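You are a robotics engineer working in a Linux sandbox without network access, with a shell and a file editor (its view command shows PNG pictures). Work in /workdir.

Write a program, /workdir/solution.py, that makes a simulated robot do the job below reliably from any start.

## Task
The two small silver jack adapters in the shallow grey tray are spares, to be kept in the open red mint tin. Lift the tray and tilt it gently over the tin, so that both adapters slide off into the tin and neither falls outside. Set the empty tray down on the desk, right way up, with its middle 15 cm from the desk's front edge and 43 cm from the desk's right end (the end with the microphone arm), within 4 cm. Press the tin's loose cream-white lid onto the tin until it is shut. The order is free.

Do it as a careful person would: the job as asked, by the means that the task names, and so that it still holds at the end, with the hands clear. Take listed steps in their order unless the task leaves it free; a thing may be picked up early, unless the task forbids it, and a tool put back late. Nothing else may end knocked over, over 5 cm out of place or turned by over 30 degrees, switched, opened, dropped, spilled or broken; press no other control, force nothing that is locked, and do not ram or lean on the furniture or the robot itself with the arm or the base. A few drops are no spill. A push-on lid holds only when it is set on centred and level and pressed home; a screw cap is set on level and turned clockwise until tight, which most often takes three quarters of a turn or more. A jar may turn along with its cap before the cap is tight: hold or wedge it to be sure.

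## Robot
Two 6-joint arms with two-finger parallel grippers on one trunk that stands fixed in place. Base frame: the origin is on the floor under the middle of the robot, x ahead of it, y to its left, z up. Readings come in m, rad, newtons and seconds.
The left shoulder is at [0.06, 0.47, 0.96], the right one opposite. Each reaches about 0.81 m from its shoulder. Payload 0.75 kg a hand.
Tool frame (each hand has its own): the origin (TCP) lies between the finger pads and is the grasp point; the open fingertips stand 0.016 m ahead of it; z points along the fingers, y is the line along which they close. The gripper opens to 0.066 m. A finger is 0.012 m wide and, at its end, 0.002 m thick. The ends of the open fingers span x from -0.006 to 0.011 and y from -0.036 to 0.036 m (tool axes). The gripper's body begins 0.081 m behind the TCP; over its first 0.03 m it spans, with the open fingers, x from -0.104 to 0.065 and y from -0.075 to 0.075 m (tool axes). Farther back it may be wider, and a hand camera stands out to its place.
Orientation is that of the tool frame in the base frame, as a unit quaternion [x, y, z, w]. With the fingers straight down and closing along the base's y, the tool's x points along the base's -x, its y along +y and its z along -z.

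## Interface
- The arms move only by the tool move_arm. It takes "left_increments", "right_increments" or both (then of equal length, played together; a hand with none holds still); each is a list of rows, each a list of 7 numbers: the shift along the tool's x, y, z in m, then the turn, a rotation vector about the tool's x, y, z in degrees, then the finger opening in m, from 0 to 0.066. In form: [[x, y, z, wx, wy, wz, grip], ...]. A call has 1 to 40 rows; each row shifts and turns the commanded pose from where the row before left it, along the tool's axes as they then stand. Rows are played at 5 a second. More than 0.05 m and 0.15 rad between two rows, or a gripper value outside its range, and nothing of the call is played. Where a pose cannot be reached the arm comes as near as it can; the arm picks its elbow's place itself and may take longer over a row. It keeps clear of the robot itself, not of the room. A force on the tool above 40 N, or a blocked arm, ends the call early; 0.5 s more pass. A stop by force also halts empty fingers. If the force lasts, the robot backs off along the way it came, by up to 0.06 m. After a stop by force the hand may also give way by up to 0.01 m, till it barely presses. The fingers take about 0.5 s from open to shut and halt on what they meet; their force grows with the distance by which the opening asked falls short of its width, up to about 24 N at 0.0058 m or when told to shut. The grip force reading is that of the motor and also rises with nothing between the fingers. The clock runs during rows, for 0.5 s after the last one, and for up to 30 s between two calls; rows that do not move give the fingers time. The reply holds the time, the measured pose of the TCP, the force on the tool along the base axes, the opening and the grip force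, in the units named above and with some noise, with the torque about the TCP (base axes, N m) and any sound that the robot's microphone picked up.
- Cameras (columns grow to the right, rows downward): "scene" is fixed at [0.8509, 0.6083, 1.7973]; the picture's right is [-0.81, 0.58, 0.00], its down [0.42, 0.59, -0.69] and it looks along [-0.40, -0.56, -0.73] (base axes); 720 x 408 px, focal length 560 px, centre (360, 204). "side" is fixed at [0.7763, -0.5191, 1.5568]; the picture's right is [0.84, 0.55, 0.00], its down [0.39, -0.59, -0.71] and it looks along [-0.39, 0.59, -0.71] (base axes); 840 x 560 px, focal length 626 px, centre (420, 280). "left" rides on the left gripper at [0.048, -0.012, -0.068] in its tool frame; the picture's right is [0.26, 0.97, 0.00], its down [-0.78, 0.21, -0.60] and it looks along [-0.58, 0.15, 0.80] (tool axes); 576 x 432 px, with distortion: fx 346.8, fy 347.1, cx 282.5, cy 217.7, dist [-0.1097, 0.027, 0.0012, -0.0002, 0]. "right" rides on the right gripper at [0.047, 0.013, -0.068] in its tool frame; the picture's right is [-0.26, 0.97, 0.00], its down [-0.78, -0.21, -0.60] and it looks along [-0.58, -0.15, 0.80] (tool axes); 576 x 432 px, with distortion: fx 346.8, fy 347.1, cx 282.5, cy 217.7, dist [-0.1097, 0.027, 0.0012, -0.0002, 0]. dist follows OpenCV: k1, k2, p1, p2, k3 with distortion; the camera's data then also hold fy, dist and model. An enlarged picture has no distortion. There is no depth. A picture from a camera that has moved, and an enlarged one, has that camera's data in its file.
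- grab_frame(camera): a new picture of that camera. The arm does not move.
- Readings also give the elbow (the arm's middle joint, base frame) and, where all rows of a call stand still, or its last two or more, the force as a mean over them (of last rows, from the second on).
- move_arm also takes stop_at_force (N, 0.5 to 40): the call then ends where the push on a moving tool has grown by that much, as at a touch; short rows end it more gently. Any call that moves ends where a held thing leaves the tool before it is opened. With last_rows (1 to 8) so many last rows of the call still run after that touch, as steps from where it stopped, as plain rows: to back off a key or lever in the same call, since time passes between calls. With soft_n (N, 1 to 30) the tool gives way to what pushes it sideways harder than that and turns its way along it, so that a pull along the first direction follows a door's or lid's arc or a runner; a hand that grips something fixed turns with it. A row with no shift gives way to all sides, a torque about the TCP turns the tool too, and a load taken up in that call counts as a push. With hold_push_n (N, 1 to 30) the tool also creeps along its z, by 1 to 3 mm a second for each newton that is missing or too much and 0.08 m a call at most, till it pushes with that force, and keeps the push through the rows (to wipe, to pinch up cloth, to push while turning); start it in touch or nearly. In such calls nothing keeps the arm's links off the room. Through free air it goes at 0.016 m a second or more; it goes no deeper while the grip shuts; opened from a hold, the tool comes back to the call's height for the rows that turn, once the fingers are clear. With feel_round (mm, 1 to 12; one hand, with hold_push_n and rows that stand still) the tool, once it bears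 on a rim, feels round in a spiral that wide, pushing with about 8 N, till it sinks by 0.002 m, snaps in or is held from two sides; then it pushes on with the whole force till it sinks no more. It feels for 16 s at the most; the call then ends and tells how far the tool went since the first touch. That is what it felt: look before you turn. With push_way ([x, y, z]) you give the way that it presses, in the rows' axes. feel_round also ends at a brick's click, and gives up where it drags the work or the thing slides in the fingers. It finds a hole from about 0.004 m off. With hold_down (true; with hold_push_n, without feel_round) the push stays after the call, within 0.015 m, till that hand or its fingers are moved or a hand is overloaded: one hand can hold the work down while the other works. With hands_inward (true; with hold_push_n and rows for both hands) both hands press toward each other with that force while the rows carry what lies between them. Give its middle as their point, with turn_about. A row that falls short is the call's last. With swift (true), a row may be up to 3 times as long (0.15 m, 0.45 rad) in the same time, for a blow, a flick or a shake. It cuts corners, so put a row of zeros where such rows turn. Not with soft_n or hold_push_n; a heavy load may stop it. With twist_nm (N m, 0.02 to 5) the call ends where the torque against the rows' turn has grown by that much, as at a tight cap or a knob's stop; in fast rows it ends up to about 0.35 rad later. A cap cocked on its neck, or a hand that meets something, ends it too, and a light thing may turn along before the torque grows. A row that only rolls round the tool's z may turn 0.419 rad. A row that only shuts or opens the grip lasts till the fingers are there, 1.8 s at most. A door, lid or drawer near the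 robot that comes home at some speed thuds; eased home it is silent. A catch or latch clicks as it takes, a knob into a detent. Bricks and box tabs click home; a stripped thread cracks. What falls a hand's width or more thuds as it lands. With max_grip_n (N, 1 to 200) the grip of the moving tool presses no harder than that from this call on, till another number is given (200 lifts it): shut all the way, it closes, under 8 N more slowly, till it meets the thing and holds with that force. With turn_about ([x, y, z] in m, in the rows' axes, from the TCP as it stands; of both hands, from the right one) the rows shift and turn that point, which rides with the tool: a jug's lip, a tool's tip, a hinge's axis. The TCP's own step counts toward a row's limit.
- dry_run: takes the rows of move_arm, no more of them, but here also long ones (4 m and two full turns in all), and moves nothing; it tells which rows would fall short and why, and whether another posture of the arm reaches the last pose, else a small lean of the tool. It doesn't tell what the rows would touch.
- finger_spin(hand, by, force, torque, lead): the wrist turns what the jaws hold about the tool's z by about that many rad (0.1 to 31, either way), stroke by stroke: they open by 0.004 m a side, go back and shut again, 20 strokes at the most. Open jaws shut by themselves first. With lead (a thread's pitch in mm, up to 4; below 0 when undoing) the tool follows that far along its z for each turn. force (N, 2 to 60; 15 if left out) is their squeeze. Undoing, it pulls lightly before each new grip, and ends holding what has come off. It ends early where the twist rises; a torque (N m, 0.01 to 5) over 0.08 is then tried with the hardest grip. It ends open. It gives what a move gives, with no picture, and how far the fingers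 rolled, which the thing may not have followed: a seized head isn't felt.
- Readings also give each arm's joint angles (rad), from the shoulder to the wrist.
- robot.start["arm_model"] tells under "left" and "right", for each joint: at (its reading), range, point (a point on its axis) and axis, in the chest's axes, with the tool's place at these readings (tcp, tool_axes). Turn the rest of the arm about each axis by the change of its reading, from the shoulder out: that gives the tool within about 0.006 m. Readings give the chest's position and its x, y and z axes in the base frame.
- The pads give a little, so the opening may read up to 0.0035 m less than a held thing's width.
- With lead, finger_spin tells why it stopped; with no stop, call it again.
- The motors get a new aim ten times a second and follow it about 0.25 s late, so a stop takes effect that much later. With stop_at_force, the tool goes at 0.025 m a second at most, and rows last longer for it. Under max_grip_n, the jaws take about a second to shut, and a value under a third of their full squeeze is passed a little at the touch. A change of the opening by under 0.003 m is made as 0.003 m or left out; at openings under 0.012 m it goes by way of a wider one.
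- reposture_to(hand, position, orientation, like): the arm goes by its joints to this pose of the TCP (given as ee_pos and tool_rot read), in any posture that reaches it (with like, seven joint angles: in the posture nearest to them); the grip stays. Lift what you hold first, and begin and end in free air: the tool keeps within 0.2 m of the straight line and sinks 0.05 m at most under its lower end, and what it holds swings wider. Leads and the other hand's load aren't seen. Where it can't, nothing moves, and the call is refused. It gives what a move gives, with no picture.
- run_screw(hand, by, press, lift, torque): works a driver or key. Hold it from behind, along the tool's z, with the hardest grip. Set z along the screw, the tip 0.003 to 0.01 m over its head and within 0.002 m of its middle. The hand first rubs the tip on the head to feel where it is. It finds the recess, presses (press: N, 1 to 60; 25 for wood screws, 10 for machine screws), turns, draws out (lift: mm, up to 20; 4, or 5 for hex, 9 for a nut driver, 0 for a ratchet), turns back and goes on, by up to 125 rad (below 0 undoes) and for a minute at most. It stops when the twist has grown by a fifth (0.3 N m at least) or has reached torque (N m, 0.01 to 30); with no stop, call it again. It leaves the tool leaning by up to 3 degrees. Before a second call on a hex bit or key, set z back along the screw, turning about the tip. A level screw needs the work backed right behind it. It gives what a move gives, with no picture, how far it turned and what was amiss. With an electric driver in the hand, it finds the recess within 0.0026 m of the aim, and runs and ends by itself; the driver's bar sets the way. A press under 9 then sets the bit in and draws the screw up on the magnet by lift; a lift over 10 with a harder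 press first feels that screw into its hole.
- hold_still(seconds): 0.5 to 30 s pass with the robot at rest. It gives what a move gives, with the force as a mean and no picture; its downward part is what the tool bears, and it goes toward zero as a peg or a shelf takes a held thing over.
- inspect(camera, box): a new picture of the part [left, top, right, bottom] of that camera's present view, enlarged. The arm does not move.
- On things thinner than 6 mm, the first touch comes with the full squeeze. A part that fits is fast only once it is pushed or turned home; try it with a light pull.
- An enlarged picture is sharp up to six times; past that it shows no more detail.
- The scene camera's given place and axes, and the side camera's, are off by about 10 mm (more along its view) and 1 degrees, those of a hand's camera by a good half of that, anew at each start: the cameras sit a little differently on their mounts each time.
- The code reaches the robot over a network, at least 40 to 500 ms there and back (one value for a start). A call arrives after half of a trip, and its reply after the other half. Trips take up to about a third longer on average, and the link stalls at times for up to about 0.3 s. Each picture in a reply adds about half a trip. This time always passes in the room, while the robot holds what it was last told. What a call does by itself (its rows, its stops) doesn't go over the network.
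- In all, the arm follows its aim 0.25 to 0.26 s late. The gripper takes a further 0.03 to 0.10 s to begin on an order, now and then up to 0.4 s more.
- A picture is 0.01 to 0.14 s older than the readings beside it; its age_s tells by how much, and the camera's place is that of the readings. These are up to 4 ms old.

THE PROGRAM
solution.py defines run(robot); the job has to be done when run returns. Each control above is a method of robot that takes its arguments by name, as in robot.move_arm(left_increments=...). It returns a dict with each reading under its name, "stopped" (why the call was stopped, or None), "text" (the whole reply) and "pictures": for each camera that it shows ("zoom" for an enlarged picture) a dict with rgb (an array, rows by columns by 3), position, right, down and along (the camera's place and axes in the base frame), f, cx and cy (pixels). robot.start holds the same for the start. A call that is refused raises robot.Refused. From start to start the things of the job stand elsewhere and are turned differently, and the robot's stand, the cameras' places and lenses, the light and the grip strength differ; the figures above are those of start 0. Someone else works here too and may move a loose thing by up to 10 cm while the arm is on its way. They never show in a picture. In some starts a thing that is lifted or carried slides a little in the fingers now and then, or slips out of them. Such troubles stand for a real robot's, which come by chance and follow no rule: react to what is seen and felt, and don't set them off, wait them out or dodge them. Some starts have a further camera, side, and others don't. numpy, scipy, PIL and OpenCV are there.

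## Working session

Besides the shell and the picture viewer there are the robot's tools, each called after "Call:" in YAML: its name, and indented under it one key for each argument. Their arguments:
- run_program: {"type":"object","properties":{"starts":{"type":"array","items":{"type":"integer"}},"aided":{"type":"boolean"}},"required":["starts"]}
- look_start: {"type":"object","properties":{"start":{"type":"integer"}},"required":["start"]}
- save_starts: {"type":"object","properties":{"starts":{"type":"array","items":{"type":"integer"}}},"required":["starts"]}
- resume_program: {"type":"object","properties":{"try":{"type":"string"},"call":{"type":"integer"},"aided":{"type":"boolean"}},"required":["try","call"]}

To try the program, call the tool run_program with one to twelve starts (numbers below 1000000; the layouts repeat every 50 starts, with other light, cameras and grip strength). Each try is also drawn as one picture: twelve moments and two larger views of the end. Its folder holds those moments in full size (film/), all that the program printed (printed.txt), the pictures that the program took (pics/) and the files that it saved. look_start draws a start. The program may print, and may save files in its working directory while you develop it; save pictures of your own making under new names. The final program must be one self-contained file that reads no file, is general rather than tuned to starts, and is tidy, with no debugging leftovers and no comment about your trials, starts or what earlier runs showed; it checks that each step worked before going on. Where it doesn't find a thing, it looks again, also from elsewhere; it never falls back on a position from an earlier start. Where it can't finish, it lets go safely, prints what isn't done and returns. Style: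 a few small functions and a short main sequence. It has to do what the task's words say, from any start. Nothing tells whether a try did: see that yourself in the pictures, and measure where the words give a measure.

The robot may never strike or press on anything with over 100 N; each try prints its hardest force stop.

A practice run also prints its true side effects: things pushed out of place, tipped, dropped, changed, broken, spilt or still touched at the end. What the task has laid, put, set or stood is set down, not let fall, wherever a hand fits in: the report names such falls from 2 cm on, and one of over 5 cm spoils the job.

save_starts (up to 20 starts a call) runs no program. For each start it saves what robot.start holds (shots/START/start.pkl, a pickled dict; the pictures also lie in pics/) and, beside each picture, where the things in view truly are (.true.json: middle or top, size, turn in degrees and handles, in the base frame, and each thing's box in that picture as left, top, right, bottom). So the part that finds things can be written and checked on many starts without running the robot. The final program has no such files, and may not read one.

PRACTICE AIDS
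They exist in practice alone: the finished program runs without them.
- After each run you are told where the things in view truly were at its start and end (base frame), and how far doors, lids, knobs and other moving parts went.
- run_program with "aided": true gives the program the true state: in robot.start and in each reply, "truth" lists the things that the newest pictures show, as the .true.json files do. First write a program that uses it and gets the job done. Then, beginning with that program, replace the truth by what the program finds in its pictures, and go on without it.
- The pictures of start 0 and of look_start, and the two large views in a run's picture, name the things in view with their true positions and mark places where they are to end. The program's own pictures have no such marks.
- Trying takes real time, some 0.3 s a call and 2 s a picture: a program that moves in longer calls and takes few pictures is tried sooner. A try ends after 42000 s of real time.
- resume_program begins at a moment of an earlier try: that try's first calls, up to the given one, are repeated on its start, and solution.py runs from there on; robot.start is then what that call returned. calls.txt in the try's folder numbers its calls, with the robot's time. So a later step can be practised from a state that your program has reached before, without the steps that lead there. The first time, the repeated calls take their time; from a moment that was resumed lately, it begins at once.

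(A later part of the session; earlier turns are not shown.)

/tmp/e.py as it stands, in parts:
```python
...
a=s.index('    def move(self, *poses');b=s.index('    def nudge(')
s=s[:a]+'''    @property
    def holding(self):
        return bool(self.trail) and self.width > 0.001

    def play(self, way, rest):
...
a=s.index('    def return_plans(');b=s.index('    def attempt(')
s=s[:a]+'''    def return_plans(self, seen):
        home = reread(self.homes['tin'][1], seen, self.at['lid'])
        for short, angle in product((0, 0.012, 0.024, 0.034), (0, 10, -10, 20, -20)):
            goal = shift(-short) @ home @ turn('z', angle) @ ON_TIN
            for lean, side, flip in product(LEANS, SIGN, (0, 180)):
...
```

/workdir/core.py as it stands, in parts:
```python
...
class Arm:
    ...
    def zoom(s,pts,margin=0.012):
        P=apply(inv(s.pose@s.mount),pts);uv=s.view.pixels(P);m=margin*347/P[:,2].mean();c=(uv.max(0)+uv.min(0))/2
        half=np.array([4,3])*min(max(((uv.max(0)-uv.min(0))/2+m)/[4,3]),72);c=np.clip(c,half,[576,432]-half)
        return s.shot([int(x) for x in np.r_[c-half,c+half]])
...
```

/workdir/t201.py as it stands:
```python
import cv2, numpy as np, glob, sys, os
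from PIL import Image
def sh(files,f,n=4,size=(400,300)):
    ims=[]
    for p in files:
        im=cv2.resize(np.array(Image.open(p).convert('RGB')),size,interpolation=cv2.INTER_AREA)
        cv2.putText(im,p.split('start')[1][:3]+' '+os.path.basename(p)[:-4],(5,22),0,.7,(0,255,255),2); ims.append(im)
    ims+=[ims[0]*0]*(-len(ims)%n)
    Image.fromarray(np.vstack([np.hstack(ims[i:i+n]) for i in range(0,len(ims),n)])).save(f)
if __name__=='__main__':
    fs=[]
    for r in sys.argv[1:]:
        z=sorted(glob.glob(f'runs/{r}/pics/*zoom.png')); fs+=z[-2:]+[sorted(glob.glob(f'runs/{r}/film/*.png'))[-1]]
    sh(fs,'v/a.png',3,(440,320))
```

View /workdir/runs/092_start389/film.png

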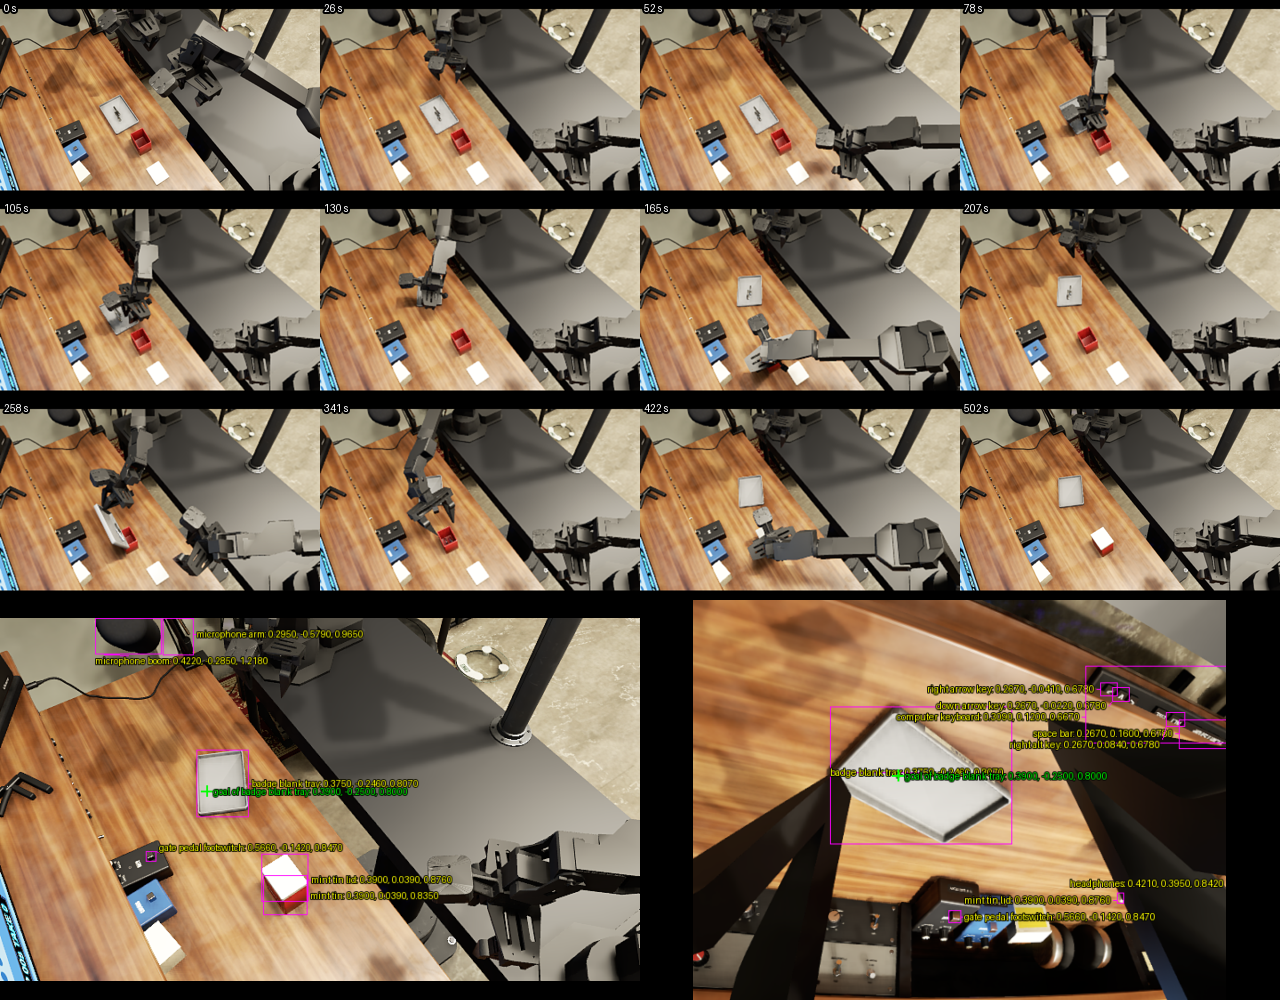

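```bash
cd /workdir; for s in 389 380 386; do echo == $s; ls runs/092_start$s/pics | grep png | sed 's/.png//; s/_zoom/z/; s/_left/L/; s/_right/R/' | tr '\n' ' '; echo; done; grep -v "move_arm$\|grab_frame$\|inspect$" runs/092_start389/calls.txt | head; sed -n 552,790p solution.py
```

```text
== 389
000L 000R 000_scene 000_side 002R 004L 007R 008z 014R 015z 016R 019R 020z 021z 025R 026z 027R 032L 033z 034z 036L 037z 040L 041z 045R 046z 047z 049R 050z 054z 079R 080z 082z 084R 085z 088z 117R 118z 119z 122R 123z 125z 130R 131z 132z 136L 137z 139L 140z 143z 147z 174L 175z 178R 179z 182R 183z 185z 205L 206z 217L 218z 219z 222L 223z 224z 228L 229z 230z 233L 234z 235z 236z 240L 241z 242z 246L 247z 248z 251L 252z 253z 257L 258z 259z 263L 264z 265z 268L 269z 270z 273L 274z 275z 298R 299z 300z 305z 306z 309R 310z 311z 314L 316z 318L 319z 321z 335L 336z 338L 339z 341z 355L 358z 362z 363z 367z 368z 404R 405z 408L 409z 411z 416z 437R 438z 
== 380
000L 000R 000_scene 000_side 002R 004L 007R 008z 014R 015z 016R 019R 020z 021z 025R 026z 027z 029z 030z 035R 036z 037z 039z 040z 045R 046z 047z 049z 050z 055R 056z 057z 059z 060z 065R 066z 067R 072L 073z 074z 076L 077z 080L 081z 084R 085z 086z 089R 090z 092z 117R 118z 119z 122R 123z 125z 156R 157z 158z 162L 163z 165z 169z 193L 194z 197R 198z 200R 201z 204z 221L 222z 233L 234z 235z 238L 239z 240z 243L 244z 245z 246z 250L 251z 252z 255L 256z 257z 260L 261z 262z 265L 266z 267z 271L 272z 273z 276L 277z 278z 281L 282z 283z 286L 287z 288z 312R 313z 314z 319z 320z 323R 324z 325z 328L 329z 332L 333z 335z 347L 350z 354z 355z 364z 365z 370z 371z 377z 378z 411L 412z 415L 416z 418z 421z 444L 445z 
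== 386
000L 000R 000_scene 000_side 002R 004L 007R 008z 014R 015z 016R 019R 020z 021z 025R 026z 027R 032L 033z 034z 036L 037z 040L 041z 045R 046z 047z 050R 051z 054z 085R 086z 087z 092L 093z 095z 099z 108R 109z 110z 114L 115z 117L 118z 120z 124z 154L 155z 159R 160z 162R 163z 166z 181L 182z 193L 194z 195z 200L 201z 202z 207L 208z 209z 212L 213z 214z 216z 219L 220z 221z 224L 225z 226z 230L 231z 232z 235L 236z 237z 240L 241z 242z 246L 247z 248z 270R 271z 272z 276z 277z 281R 282z 283z 286L 287z 289L 290z 293z 305L 308z 313z 314z 318z 319z 323z 324z 327z 328z 332z 333z 363L 364z 367R 368z 370z 374z 395L 396z 

class Ear:
    """Follows the lid by its sounds: it snaps home and pops loose."""

    def __init__(self):
        self.shut = False

    def listen(self, reading):
        for sound in re.findall('snap|pop', reading['text'].partition('heard:')[2]):
            self.shut = sound == 'snap'


class Arm:
    """One arm with its gripper and its camera."""

    def __init__(self, robot, side, ear):
        self.robot, self.side, self.ear, self.reading = robot, side, ear, robot.start
        self.command, self.opening = self.pose, OPEN
        self.trail = []  # the poses through which the held thing has been carried
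        self.low = False  # whether the fingers are down among the things
        self.lens = Picture(robot.start['pictures'][side])
        self.mount = self.given_mount = inv(self.pose) @ self.lens.pose

    @property
    def pose(self):
        return frame(Rotation.from_quat(self.reading[self.side + '_tool_rot']).as_matrix(),
                     self.reading[self.side + '_ee_pos'])

    @property
    def width(self):
        return self.reading[self.side + '_width']

    @property
    def push(self):
        """The upward force on the tool."""
        return self.reading[self.side + '_contact_force'][2]

    @property
    def joints(self):
        return joint_angles(self.side, self.pose)

    @property
    def lag(self):
        """How far each joint trails its command; the shoulder's lag grows as the tool rests."""
        return joint_angles(self.side, self.command) - self.joints

    @property
    def holding(self):
        return bool(self.trail) and self.width > 0.001

    def play(self, way, rest):
        """Command the poses of a way, then rest for some rows. Returns why it stopped early."""
        rows, shut = [], self.ear.shut
        for T in way:
            step, self.command = inv(self.command) @ T, T
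            rows.append([*step[:3, 3], *np.degrees(rotation_vector(step)), self.opening])
        rows = np.array(rows + [[0] * 6 + [self.opening]] * rest).tolist()
        for k in range(0, len(rows), 40):
            self.reading = self.robot.move_arm(**{self.side + '_increments': rows[k:k + 40]})
            self.ear.listen(self.reading)
            if self.reading['stopped']:
                self.command = self.pose
                return self.reading['stopped']
            if 'out of reach' in self.reading['text']:
                self.anchor()
                break
        return 'made the lid pop loose' if shut and not self.ear.shut else None

    def anchor(self):
        """Command the present pose anew, since the robot has cut a move short."""
        self.command, side = self.pose, self.side
        with suppress(self.robot.Refused):
            self.reading = self.robot.reposture_to(
                hand=side, position=self.reading[side + '_ee_pos'],
                orientation=self.reading[side + '_tool_rot'],
                like=self.reading[side + '_joint angles'])

    def move(self, goal=None, speed=0.12, rest=1):
        """Move in a straight line. With a straight elbow, friction alone can read as a blow."""
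        for _ in range(3):
            stop = self.play([] if goal is None else between(self.command, goal, speed / 5), rest)
            if not stop:
                return
            if 'force' not in stop or self.joints[2] > STRAIGHT:
                break
        raise Trouble(f'the {self.side} arm has {stop}')

    def nudge(self, goal, speed=0.06):
        """Move to a goal nearby, commanding beyond it what the joints lose to sag and friction."""
        aim, lag = joint_angles(self.side, goal), self.lag
        lag = np.where(aim < self.joints - 0.12, np.minimum(lag, FRICTION[0]), lag)
        lag = np.where(aim > self.joints + 0.12, np.maximum(lag, FRICTION[1]), lag)
        self.move(tool_pose(self.side, aim + lag), speed=speed, rest=0)

    def follow(self, *poses):
        """Carry what the hand holds through the poses, and remember them for the way back."""
        for pose in poses:
            self.nudge(pose, speed=0.08)
            self.trail.append(pose)

    def settle(self, goal, within=0.0015, height=0.003):
        """Nudge the tool until it is read at the goal, or bears on something above it."""
        for _ in range(6):
            rise = (goal - self.pose)[2, 3]
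            if (apart(goal, self.pose) < within and abs(rise) < height
                    and norm(rotation_vector(inv(self.pose) @ goal)) < 0.01 + 7 * within):
                break
            if rise < 0 and self.lag[1] > 2:
                break
            self.nudge(goal)

    def sink(self, line, step):
        """Nudge the tool a step down the vertical through a pose. Returns how far it went."""
        height = self.pose[2, 3]
        self.nudge(shift(z=height - step - line[2, 3]) @ line)
        return height - self.pose[2, 3]

    def touch_down(self, goal, within=0.0015):
        """Come down on a goal whose height is roughly known, until the tool rests lightly."""
        self.low, sunk = True, []
        self.settle(shift(z=0.017) @ goal, within, height=0.005)
        while self.pose[2, 3] > goal[2, 3] - 0.03 and len(sunk) < 20:
            sunk.append(self.sink(goal, 0.004))
            early = max((self.pose - goal)[2, 3] - 0.006, 0)  # friction stalls it too
            stalled = len(sunk) > 1 and sum(sunk[-2:]) < 0.003 and self.lag[1] > 1.15 + 60 * early
            if stalled or self.push > 22:
                eased = self.joints + self.lag * 0.8 / max(self.lag[1], 0.8)
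                return self.move(tool_pose(self.side, eased), rest=0)
        raise Trouble(f'the {self.side} hand feels nothing to rest on')

    def press(self):
        """Push straight down on what the tool rests on; less hard once that has snapped home."""
        command, pose = self.command, self.pose
        with suppress(Trouble):  # a stop by force is a full press too
            for _ in range(10):
                if self.push < (20 if self.ear.shut else 32):
                    self.sink(pose, 0.008)
            self.move(rest=2)
            self.move(command, speed=0.06, rest=0)

    def set_fingers(self, opening):
        self.opening = opening
        self.move(rest=4)

    def grip(self, width):
        """Shut the fingers on a thing of a known width."""
        self.low = True
        self.set_fingers(0)
        if self.width > width + 0.002:  # a finger sticks on what it rests on
            self.nudge(shift(z=0.002) @ self.pose)
            self.move(rest=4)
        if not 0.88 * width - 0.001 < self.width < 1.08 * width + 0.003:
            raise Trouble(f'the {self.side} hand has missed its grasp')
        self.trail = [self.pose]

    def lift(self, height=0.025):
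        self.settle(shift(z=height) @ self.pose, within=0.005, height=0.005)
        self.move()

    def put(self, goal, within=0.004):
        """Set down what the hand holds and withdraw. Returns the pose in which it let go."""
        self.touch_down(goal, within)
        rest, self.trail = self.pose, []
        self.set_fingers(min(self.width + 0.025, OPEN))
        self.settle(shift(z=0.03) @ rest, within=0.004, height=0.008)
        self.move(hover(rest))
        self.low = False
        return rest

    def let_go(self):
        """Take what the hand holds back the way it came and set it down; lift an empty hand."""
        if self.holding:
            for pose in [self.pose, *self.trail[::-1]]:
                self.nudge(LIFT @ pose, speed=0.08)
            self.put(self.trail[0])
        elif self.low and self.pose[2, 3] < 0.95:
            self.set_fingers(min(self.width + 0.025, OPEN))
            self.nudge(hover(inv(LIFT) @ self.pose if self.trail else self.pose))
        self.trail, self.low = [], False

    def look(self, shape=None, at=None, margin=0.02):
        """A picture from the hand's camera: all of its view, or enlarged on a shape at a pose."""
        if shape is None:
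            data = self.robot.grab_frame(camera=self.side)['pictures'][self.side]
        else:
            self.lens.pose = self.pose @ self.mount
            pixels, size = self.lens.project(apply(at, shape.hulls[0])), self.lens.rgb.shape[1::-1]
            half = (np.ptp(pixels, axis=0) / 2 + margin * self.lens.scale(at)) / size
            half = np.multiply(size, np.clip(half.max(), 0.09, 0.5))
            middle = np.clip((pixels.min(0) + pixels.max(0)) / 2, half, size - half)
            box = [int(x) for x in (*(middle - half), *(middle + half))]
            data = self.robot.inspect(camera=self.side, box=box)['pictures']['zoom']
        picture = Picture(data)
        picture.pose = picture.pose @ inv(self.given_mount) @ self.mount
        return picture

    def calibrate(self, poses):
        """Find how the camera truly sits on the hand, from the open fingers in its picture."""
        self.opening = OPEN
        for pose in poses:
            self.move(pose, rest=2)
            picture = self.look()
            tool, seen = fit_fingers(picture, self.pose, self.width)
            if seen > 0.7:
                self.mount = inv(tool) @ picture.pose
                return
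        raise Trouble(f'the {self.side} camera does not make out its fingers')

    def viewpoint(self, T):
        """The pose from which the camera sees a thing from close by, clear of the fingers."""
        x, y, _ = T[:3, 3] - shoulder(self.side)
        lean = np.interp(np.hypot(x, y), (0.66, 0.78), (20, 35))
        tool = hand(0, 0, 0, np.degrees(np.arctan2(y, x)), lean)
        return shift(*(T[:3, 3] - apply(tool @ self.mount, (0, -0.035, 0.24)))) @ tool

    def aimed(self, eye, target, roll=np.eye(4)):
        """The pose that puts the camera at eye, with the target in the middle of its picture."""
        x, y, z = np.subtract(target, eye)
        camera = (shift(*eye) @ turn('z', np.degrees(np.arctan2(y, x)))
                  @ turn('y', np.degrees(np.arctan2(np.hypot(x, y), z))) @ turn('z', 90))
        return camera @ roll @ inv(self.mount)


# ---------------------------------------------------------------- handling things

DESK = 0.8  # the height of its top, roughly; each grasp and each setting down feels for it
ON_TIN = shift(z=TIN.height)
PARK = {'left': hand(0.24, 0.3, 1.02, -40, 10), 'right': hand(0.22, -0.28, 0.97, 40, 15)}
HAND_BODY = np.array([*product((-0.04, 0.04), (-0.075, 0.075), (-0.081, -0.11)),
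                      *product((-0.104, 0.07), (-0.04, 0.04), (-0.07, -0.13))])
# The microphone hangs here, as seen from the front edge of the desk (Handler.front).
MICROPHONE = np.linspace((0.175, -0.16, 0.378), (0.208, -0.078, 0.455), 5)
# The views of a search: how far the camera and its aim are shifted toward the other arm's side.
SEARCH_VIEWS = (0, 0), (0, 0.12), (-0.1, 0), (0, -0.12), (0.06, 0)
# A way to move a thing: the arm, its pose in the thing's frame, the width between its fingers,
# the poses that the thing is to pass, and a cost for ranking.
Plan = namedtuple('Plan', 'side grasp width way cost', defaults=[0])
```

```bash
cd /workdir; python3 - <<'E'
from t201 import *
P=lambda s,l:[f'runs/092_start{s}/pics/{p}.png' for p in l.split()]
z=sorted(glob.glob('runs/092_start391/pics/*zoom.png'))
sh(P(389,'054_zoom 079_right 318_left 321_zoom 335_left 341_zoom')+P(380,'125_zoom 156_right')+P(386,'099_zoom 108_right')+z[-2:],'v/a.png',4,(380,285))
E
sed -n 275,305p runs/092_start389/calls.txt | tr '\n' ';'; cat mk.sh
```

```text
275 359.4 s move_arm;276 359.5 s grab_frame;277 359.8 s inspect;278 362.7 s move_arm;279 362.8 s grab_frame;280 363.1 s inspect;281 366.1 s move_arm;282 366.2 s inspect;283 367.6 s move_arm;284 368.6 s move_arm;285 369.4 s move_arm;286 370.8 s move_arm;287 371.8 s move_arm;288 372.6 s move_arm;289 373.9 s move_arm;290 375.8 s move_arm;291 377.6 s move_arm;292 380.0 s move_arm;293 381.9 s move_arm;294 385.1 s move_arm;295 385.2 s grab_frame;296 385.5 s inspect;297 388.5 s move_arm;298 388.6 s grab_frame;299 388.9 s inspect;300 391.8 s move_arm;301 392.0 s inspect;302 393.4 s move_arm;303 394.2 s move_arm;304 395.2 s move_arm;305 396.3 s move_arm;#!/bin/bash
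cd /workdir; cat src/[a-z]_*.py > lib.py
if [ -n "$1" ]; then cat lib.py src/dev.py src/$1.py > solution.py; else cp lib.py solution.py; fi
cat lib.py src/dev.py > libdev.py
python3 -c "import solution"
```

View /workdir/v/a.png

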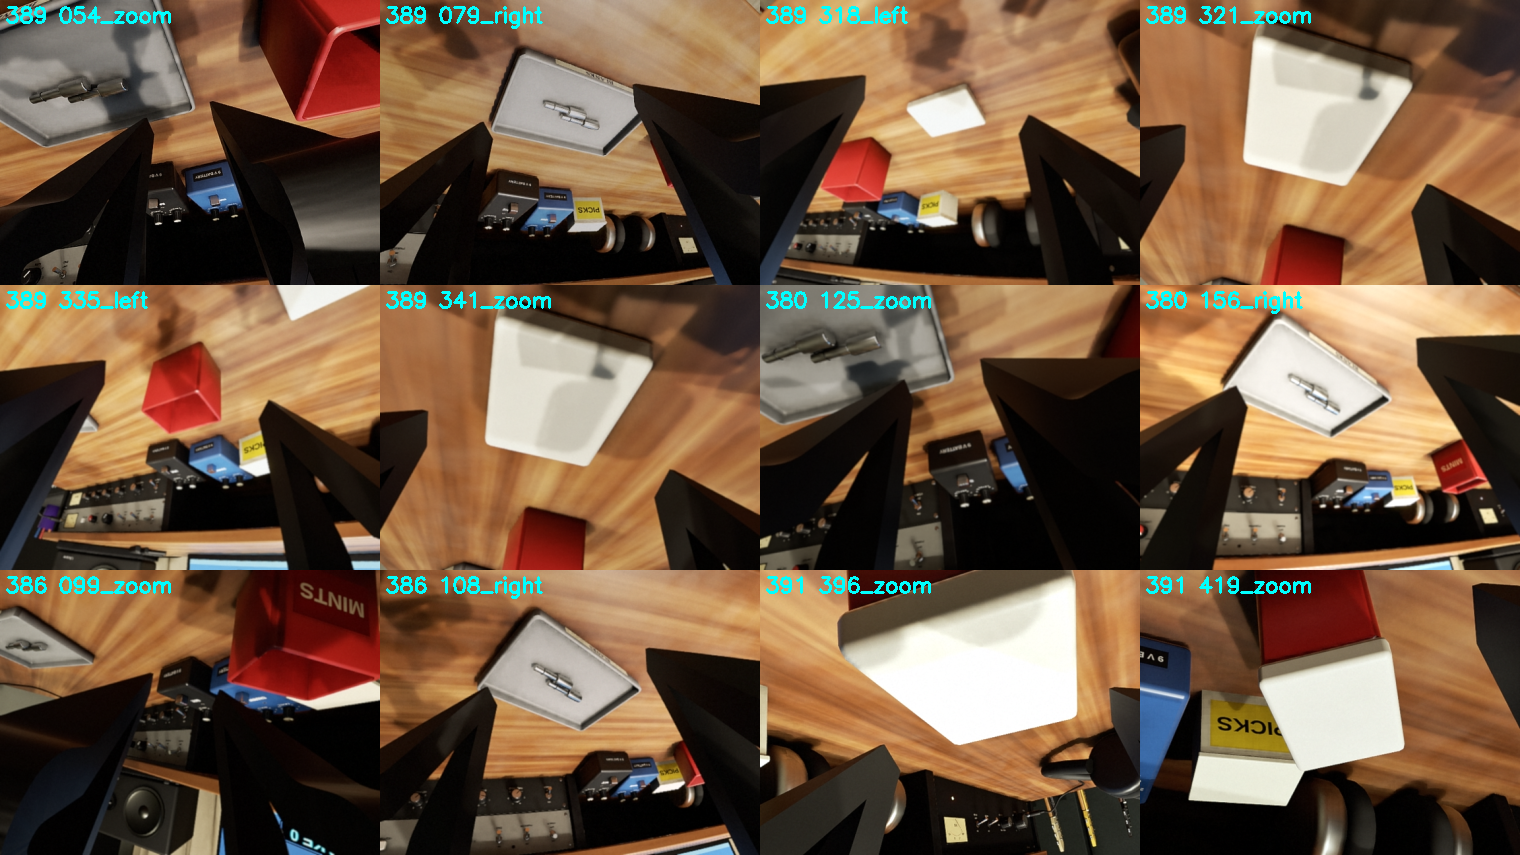

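```bash
cd /workdir; cmp solution.py final_v18.py && cat > solution.py <<'E'
def run(robot):
    r = robot.start
    print(r.get('text', '')[:900])
    for k in ('stopped', 'left_ee_pos', 'left_contact_force', 'left_width', 'left_joint angles'):
        print(k, r.get(k))
E
```

```text
(no output)
```

Call:
resume_program:
  try: "092_start389"
  call: 289

```text
start 389: the program ran to its end; ended at 374 s after 0 calls; force stops 1, the hardest at 40 N; side effects: none; picture: runs/093_start389/film.png
truly, at the start (base frame, m): badge blank tray middle [0.4, -0.13, 0.807], turned -90.0 degrees; mint tin middle [0.392, 0.032, 0.835], turned 87.0 degrees; jack adapter middle [0.4, -0.146, 0.809], turned -90.0 degrees; jack adapter middle [0.409, -0.121, 0.809], turned -90.0 degrees; studio desk top [0.42, 0.04, 0.8], turned -90.0 degrees; microphone boom middle [0.422, -0.285, 1.218], turned to 43.9 degrees (shut -5.0, open 45.0); mint tin lid middle [0.4, 0.15, 0.806], turned -90.0 degrees; gate pedal footswitch middle [0.566, -0.142, 0.847], slid to -0.0 (shut 0.0, open 0.004); headphones middle [0.421, 0.395, 0.842], turned -70.0 degrees; chorus pedal footswitch middle [0.596, -0.067, 0.847], slid to -0.0 (shut 0.0, open 0.004); preamp power switch middle [0.632, -0.239, 0.911], turned to 38.0 degrees (shut 0.0, open 38.0)
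truly, at the end (base frame, m): badge blank tray middle [0.375, -0.246, 0.807], turned -114.0 degrees; mint tin middle [0.428, 0.0, 0.835], turned 85.0 degrees; jack adapter middle [0.416, 0.006, 0.808], turned 92.0 degrees; jack adapter middle [0.435, -0.002, 0.808], turned 84.0 degrees; studio desk top [0.42, 0.04, 0.8], turned -90.0 degrees; mint tin lid middle [0.4, 0.15, 0.806], turned -90.0 degrees; computer keyboard middle [0.309, 0.12, 0.667], turned -90.0 degrees; space bar middle [0.267, 0.16, 0.678], slid to -0.0 (shut 0.0, open 0.002); function key middle [0.267, 0.232, 0.678], slid to -0.0 (shut 0.0, open 0.002); right alt key middle [0.267, 0.084, 0.678], slid to -0.0 (shut 0.0, open 0.002); headphones middle [0.421, 0.395, 0.842], turned -70.0 degrees; right control key middle [0.267, 0.054, 0.678], slid to -0.0 (shut 0.0, open 0.002); keyboard tray middle [0.5, 0.038, 0.649], slid to 0.0 (shut 0.0, open 0.26); left arrow key middle [0.267, -0.002, 0.678], slid to -0.0 (shut 0.0, open 0.002); pick box middle [0.62, 0.015, 0.823], turned -78.0 degrees; down arrow key middle [0.267, -0.022, 0.678], slid to -0.0 (shut 0.0, open 0.002)
truly, parts that move: microphone boom turns from -5 (shut) to 45 (open) degrees: 43.9 at the start, 43.9 to 43.9 on the way, 43.9 at the end; gate pedal footswitch slides from 0 (shut) to 4 (open) mm: -0 at the start, -0 to -0 on the way, -0 at the end; chorus pedal footswitch slides from 0 (shut) to 4 (open) mm: -0 at the start, -0 to -0 on the way, -0 at the end; preamp power switch turns from 0 (shut) to 38 (open) degrees: 38 at the start, 38 to 38 on the way, 38 at the end; microphone arm turns from -20 (shut) to 80 (open) degrees: -20 at the start, -20 to -20 on the way, -20 at the end; monitor controller mono switch turns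 from 0 (shut) to 38 (open) degrees: -0 at the start, -0 to -0 on the way, -0 at the end; monitor controller mute switch turns from 0 (shut) to 38 (open) degrees: -0 at the start, -0 to -0 on the way, -0 at the end; preamp phantom switch turns from 0 (shut) to 38 (open) degrees: -0 at the start, -0 to -0 on the way, -0 at the end
time_s: 373.9
left_ee_pos: [0.3994, 0.1733, 0.8201]
left_tool_rot: [0.688, 0.67, -0.2, 0.192]
left_contact_force: [-3.4, 2.4, 2.2]
left_moment: [0.05, -0.43, 0.37]
left_width: 0.0652
left_gripper_force: 0.1
left_joint angles: [0.506, 0.449, 0.0, 1.923, 0.852, 0.682, -1.745]
left_elbow: [0.2209, 0.381, 1.205]
right_ee_pos: [0.2207, -0.2829, 0.9704]
right_tool_rot: [-0.339, 0.932, 0.046, 0.122]
right_contact_force: [-1.2, -2.1, -1.6]
right_moment: [0.17, -0.13, 0.05]
right_width: 0.0659
right_gripper_force: 0.0
right_joint angles: [0.901, -0.497, 0.0, 2.368, -0.056, 1.014, 0.225]
right_elbow: [0.0039, -0.5409, 1.2521]
left joints allow a turn about the tool's z of: [1.222, -4.712]
chest position: [-0.0004, -0.0001, 0.9599]
chest axes: [[1.0, 0.0, 0.0002], [0.0, 1.0, 0.0], [-0.0002, 0.0, 1.0]]
stops so far: 1, the hardest at 40 N
stopped in row 1 (left hand): the force on the tool passed it
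stopped stopped in row 1 (left hand): the force on the tool passed its limit at 40 N (the readings are from after the stop); the commanded pose is now the measured one
left_ee_pos [0.3994, 0.1733, 0.8201]
left_contact_force [-3.4, 2.4, 2.2]
left_width 0.0652
left_joint angles [0.506, 0.449, 0.0, 1.923, 0.852, 0.682, -1.745]
```

Call:
resume_program:
  try: "092_start389"
  call: 290

```text
start 389: the program ran to its end; ended at 376 s after 0 calls; force stops 1, the hardest at 40 N; side effects: none; picture: runs/094_start389/film.png
truly, at the start (base frame, m): badge blank tray middle [0.4, -0.13, 0.807], turned -90.0 degrees; mint tin middle [0.392, 0.032, 0.835], turned 87.0 degrees; jack adapter middle [0.4, -0.146, 0.809], turned -90.0 degrees; jack adapter middle [0.409, -0.121, 0.809], turned -90.0 degrees; studio desk top [0.42, 0.04, 0.8], turned -90.0 degrees; microphone boom middle [0.422, -0.285, 1.218], turned to 43.9 degrees (shut -5.0, open 45.0); mint tin lid middle [0.4, 0.15, 0.806], turned -90.0 degrees; gate pedal footswitch middle [0.566, -0.142, 0.847], slid to -0.0 (shut 0.0, open 0.004); headphones middle [0.421, 0.395, 0.842], turned -70.0 degrees; chorus pedal footswitch middle [0.596, -0.067, 0.847], slid to -0.0 (shut 0.0, open 0.004); preamp power switch middle [0.632, -0.239, 0.911], turned to 38.0 degrees (shut 0.0, open 38.0)
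truly, at the end (base frame, m): badge blank tray middle [0.375, -0.246, 0.807], turned -114.0 degrees; mint tin middle [0.428, 0.0, 0.835], turned 85.0 degrees; jack adapter middle [0.416, 0.006, 0.808], turned 92.0 degrees; jack adapter middle [0.435, -0.002, 0.808], turned 84.0 degrees; studio desk top [0.42, 0.04, 0.8], turned -90.0 degrees; mint tin lid middle [0.4, 0.15, 0.806], turned -90.0 degrees; computer keyboard middle [0.309, 0.12, 0.667], turned -90.0 degrees; space bar middle [0.267, 0.16, 0.678], slid to -0.0 (shut 0.0, open 0.002); function key middle [0.267, 0.232, 0.678], slid to -0.0 (shut 0.0, open 0.002); right alt key middle [0.267, 0.084, 0.678], slid to -0.0 (shut 0.0, open 0.002); headphones middle [0.421, 0.395, 0.842], turned -70.0 degrees; right control key middle [0.267, 0.054, 0.678], slid to -0.0 (shut 0.0, open 0.002); keyboard tray middle [0.5, 0.038, 0.649], slid to 0.0 (shut 0.0, open 0.26); left arrow key middle [0.267, -0.002, 0.678], slid to -0.0 (shut 0.0, open 0.002); down arrow key middle [0.267, -0.022, 0.678], slid to -0.0 (shut 0.0, open 0.002); pick box middle [0.62, 0.015, 0.823], turned -78.0 degrees
truly, parts that move: microphone boom turns from -5 (shut) to 45 (open) degrees: 43.9 at the start, 43.9 to 43.9 on the way, 43.9 at the end; gate pedal footswitch slides from 0 (shut) to 4 (open) mm: -0 at the start, -0 to -0 on the way, -0 at the end; chorus pedal footswitch slides from 0 (shut) to 4 (open) mm: -0 at the start, -0 to -0 on the way, -0 at the end; preamp power switch turns from 0 (shut) to 38 (open) degrees: 38 at the start, 38 to 38 on the way, 38 at the end; space bar slides from 0 (shut) to 2 (open) mm: -0 at the start, -0 to -0 on the way, -0 at the end; function key slides from 0 (shut) to 2 (open) mm: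 -0 at the start, -0 to -0 on the way, -0 at the end; right alt key slides from 0 (shut) to 2 (open) mm: -0 at the start, -0 to -0 on the way, -0 at the end; right control key slides from 0 (shut) to 2 (open) mm: -0 at the start, -0 to -0 on the way, -0 at the end
time_s: 375.8
left_ee_pos: [0.3992, 0.1733, 0.8202]
left_tool_rot: [0.688, 0.67, -0.2, 0.192]
left_contact_force: [2.4, 0.2, 2.8]
left_mean force: [2.33, -0.02, 2.94]
left_moment: [0.04, 0.01, -0.05]
left_width: 0.0655
left_gripper_force: 0.0
left_joint angles: [0.506, 0.449, 0.0, 1.923, 0.852, 0.682, -1.745]
left_elbow: [0.221, 0.381, 1.2051]
right_ee_pos: [0.2209, -0.2828, 0.9705]
right_tool_rot: [-0.339, 0.932, 0.046, 0.122]
right_contact_force: [-1.6, -2.8, -0.5]
right_mean force: [-1.47, -2.58, -1.41]
right_moment: [0.18, -0.11, 0.05]
right_width: 0.0659
right_gripper_force: 0.1
right_joint angles: [0.901, -0.497, 0.0, 2.368, -0.056, 1.016, 0.225]
right_elbow: [0.0041, -0.541, 1.2519]
left joints allow a turn about the tool's z of: [1.222, -4.712]
chest position: [-0.0003, -0.0001, 0.9599]
chest axes: [[1.0, 0.0, 0.0001], [0.0, 1.0, 0.0], [-0.0001, 0.0, 1.0]]
stops so far: 1, the ha
stopped None
left_ee_pos [0.3992, 0.1733, 0.8202]
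left_contact_force [2.4, 0.2, 2.8]
left_width 0.0655
left_joint angles [0.506, 0.449, 0.0, 1.923, 0.852, 0.682, -1.745]
```

```bash
cd /workdir; cp final_v18.py solution.py; cmp solution.py runs/092_start389/solution.py && echo restored
```

```text
restored
```

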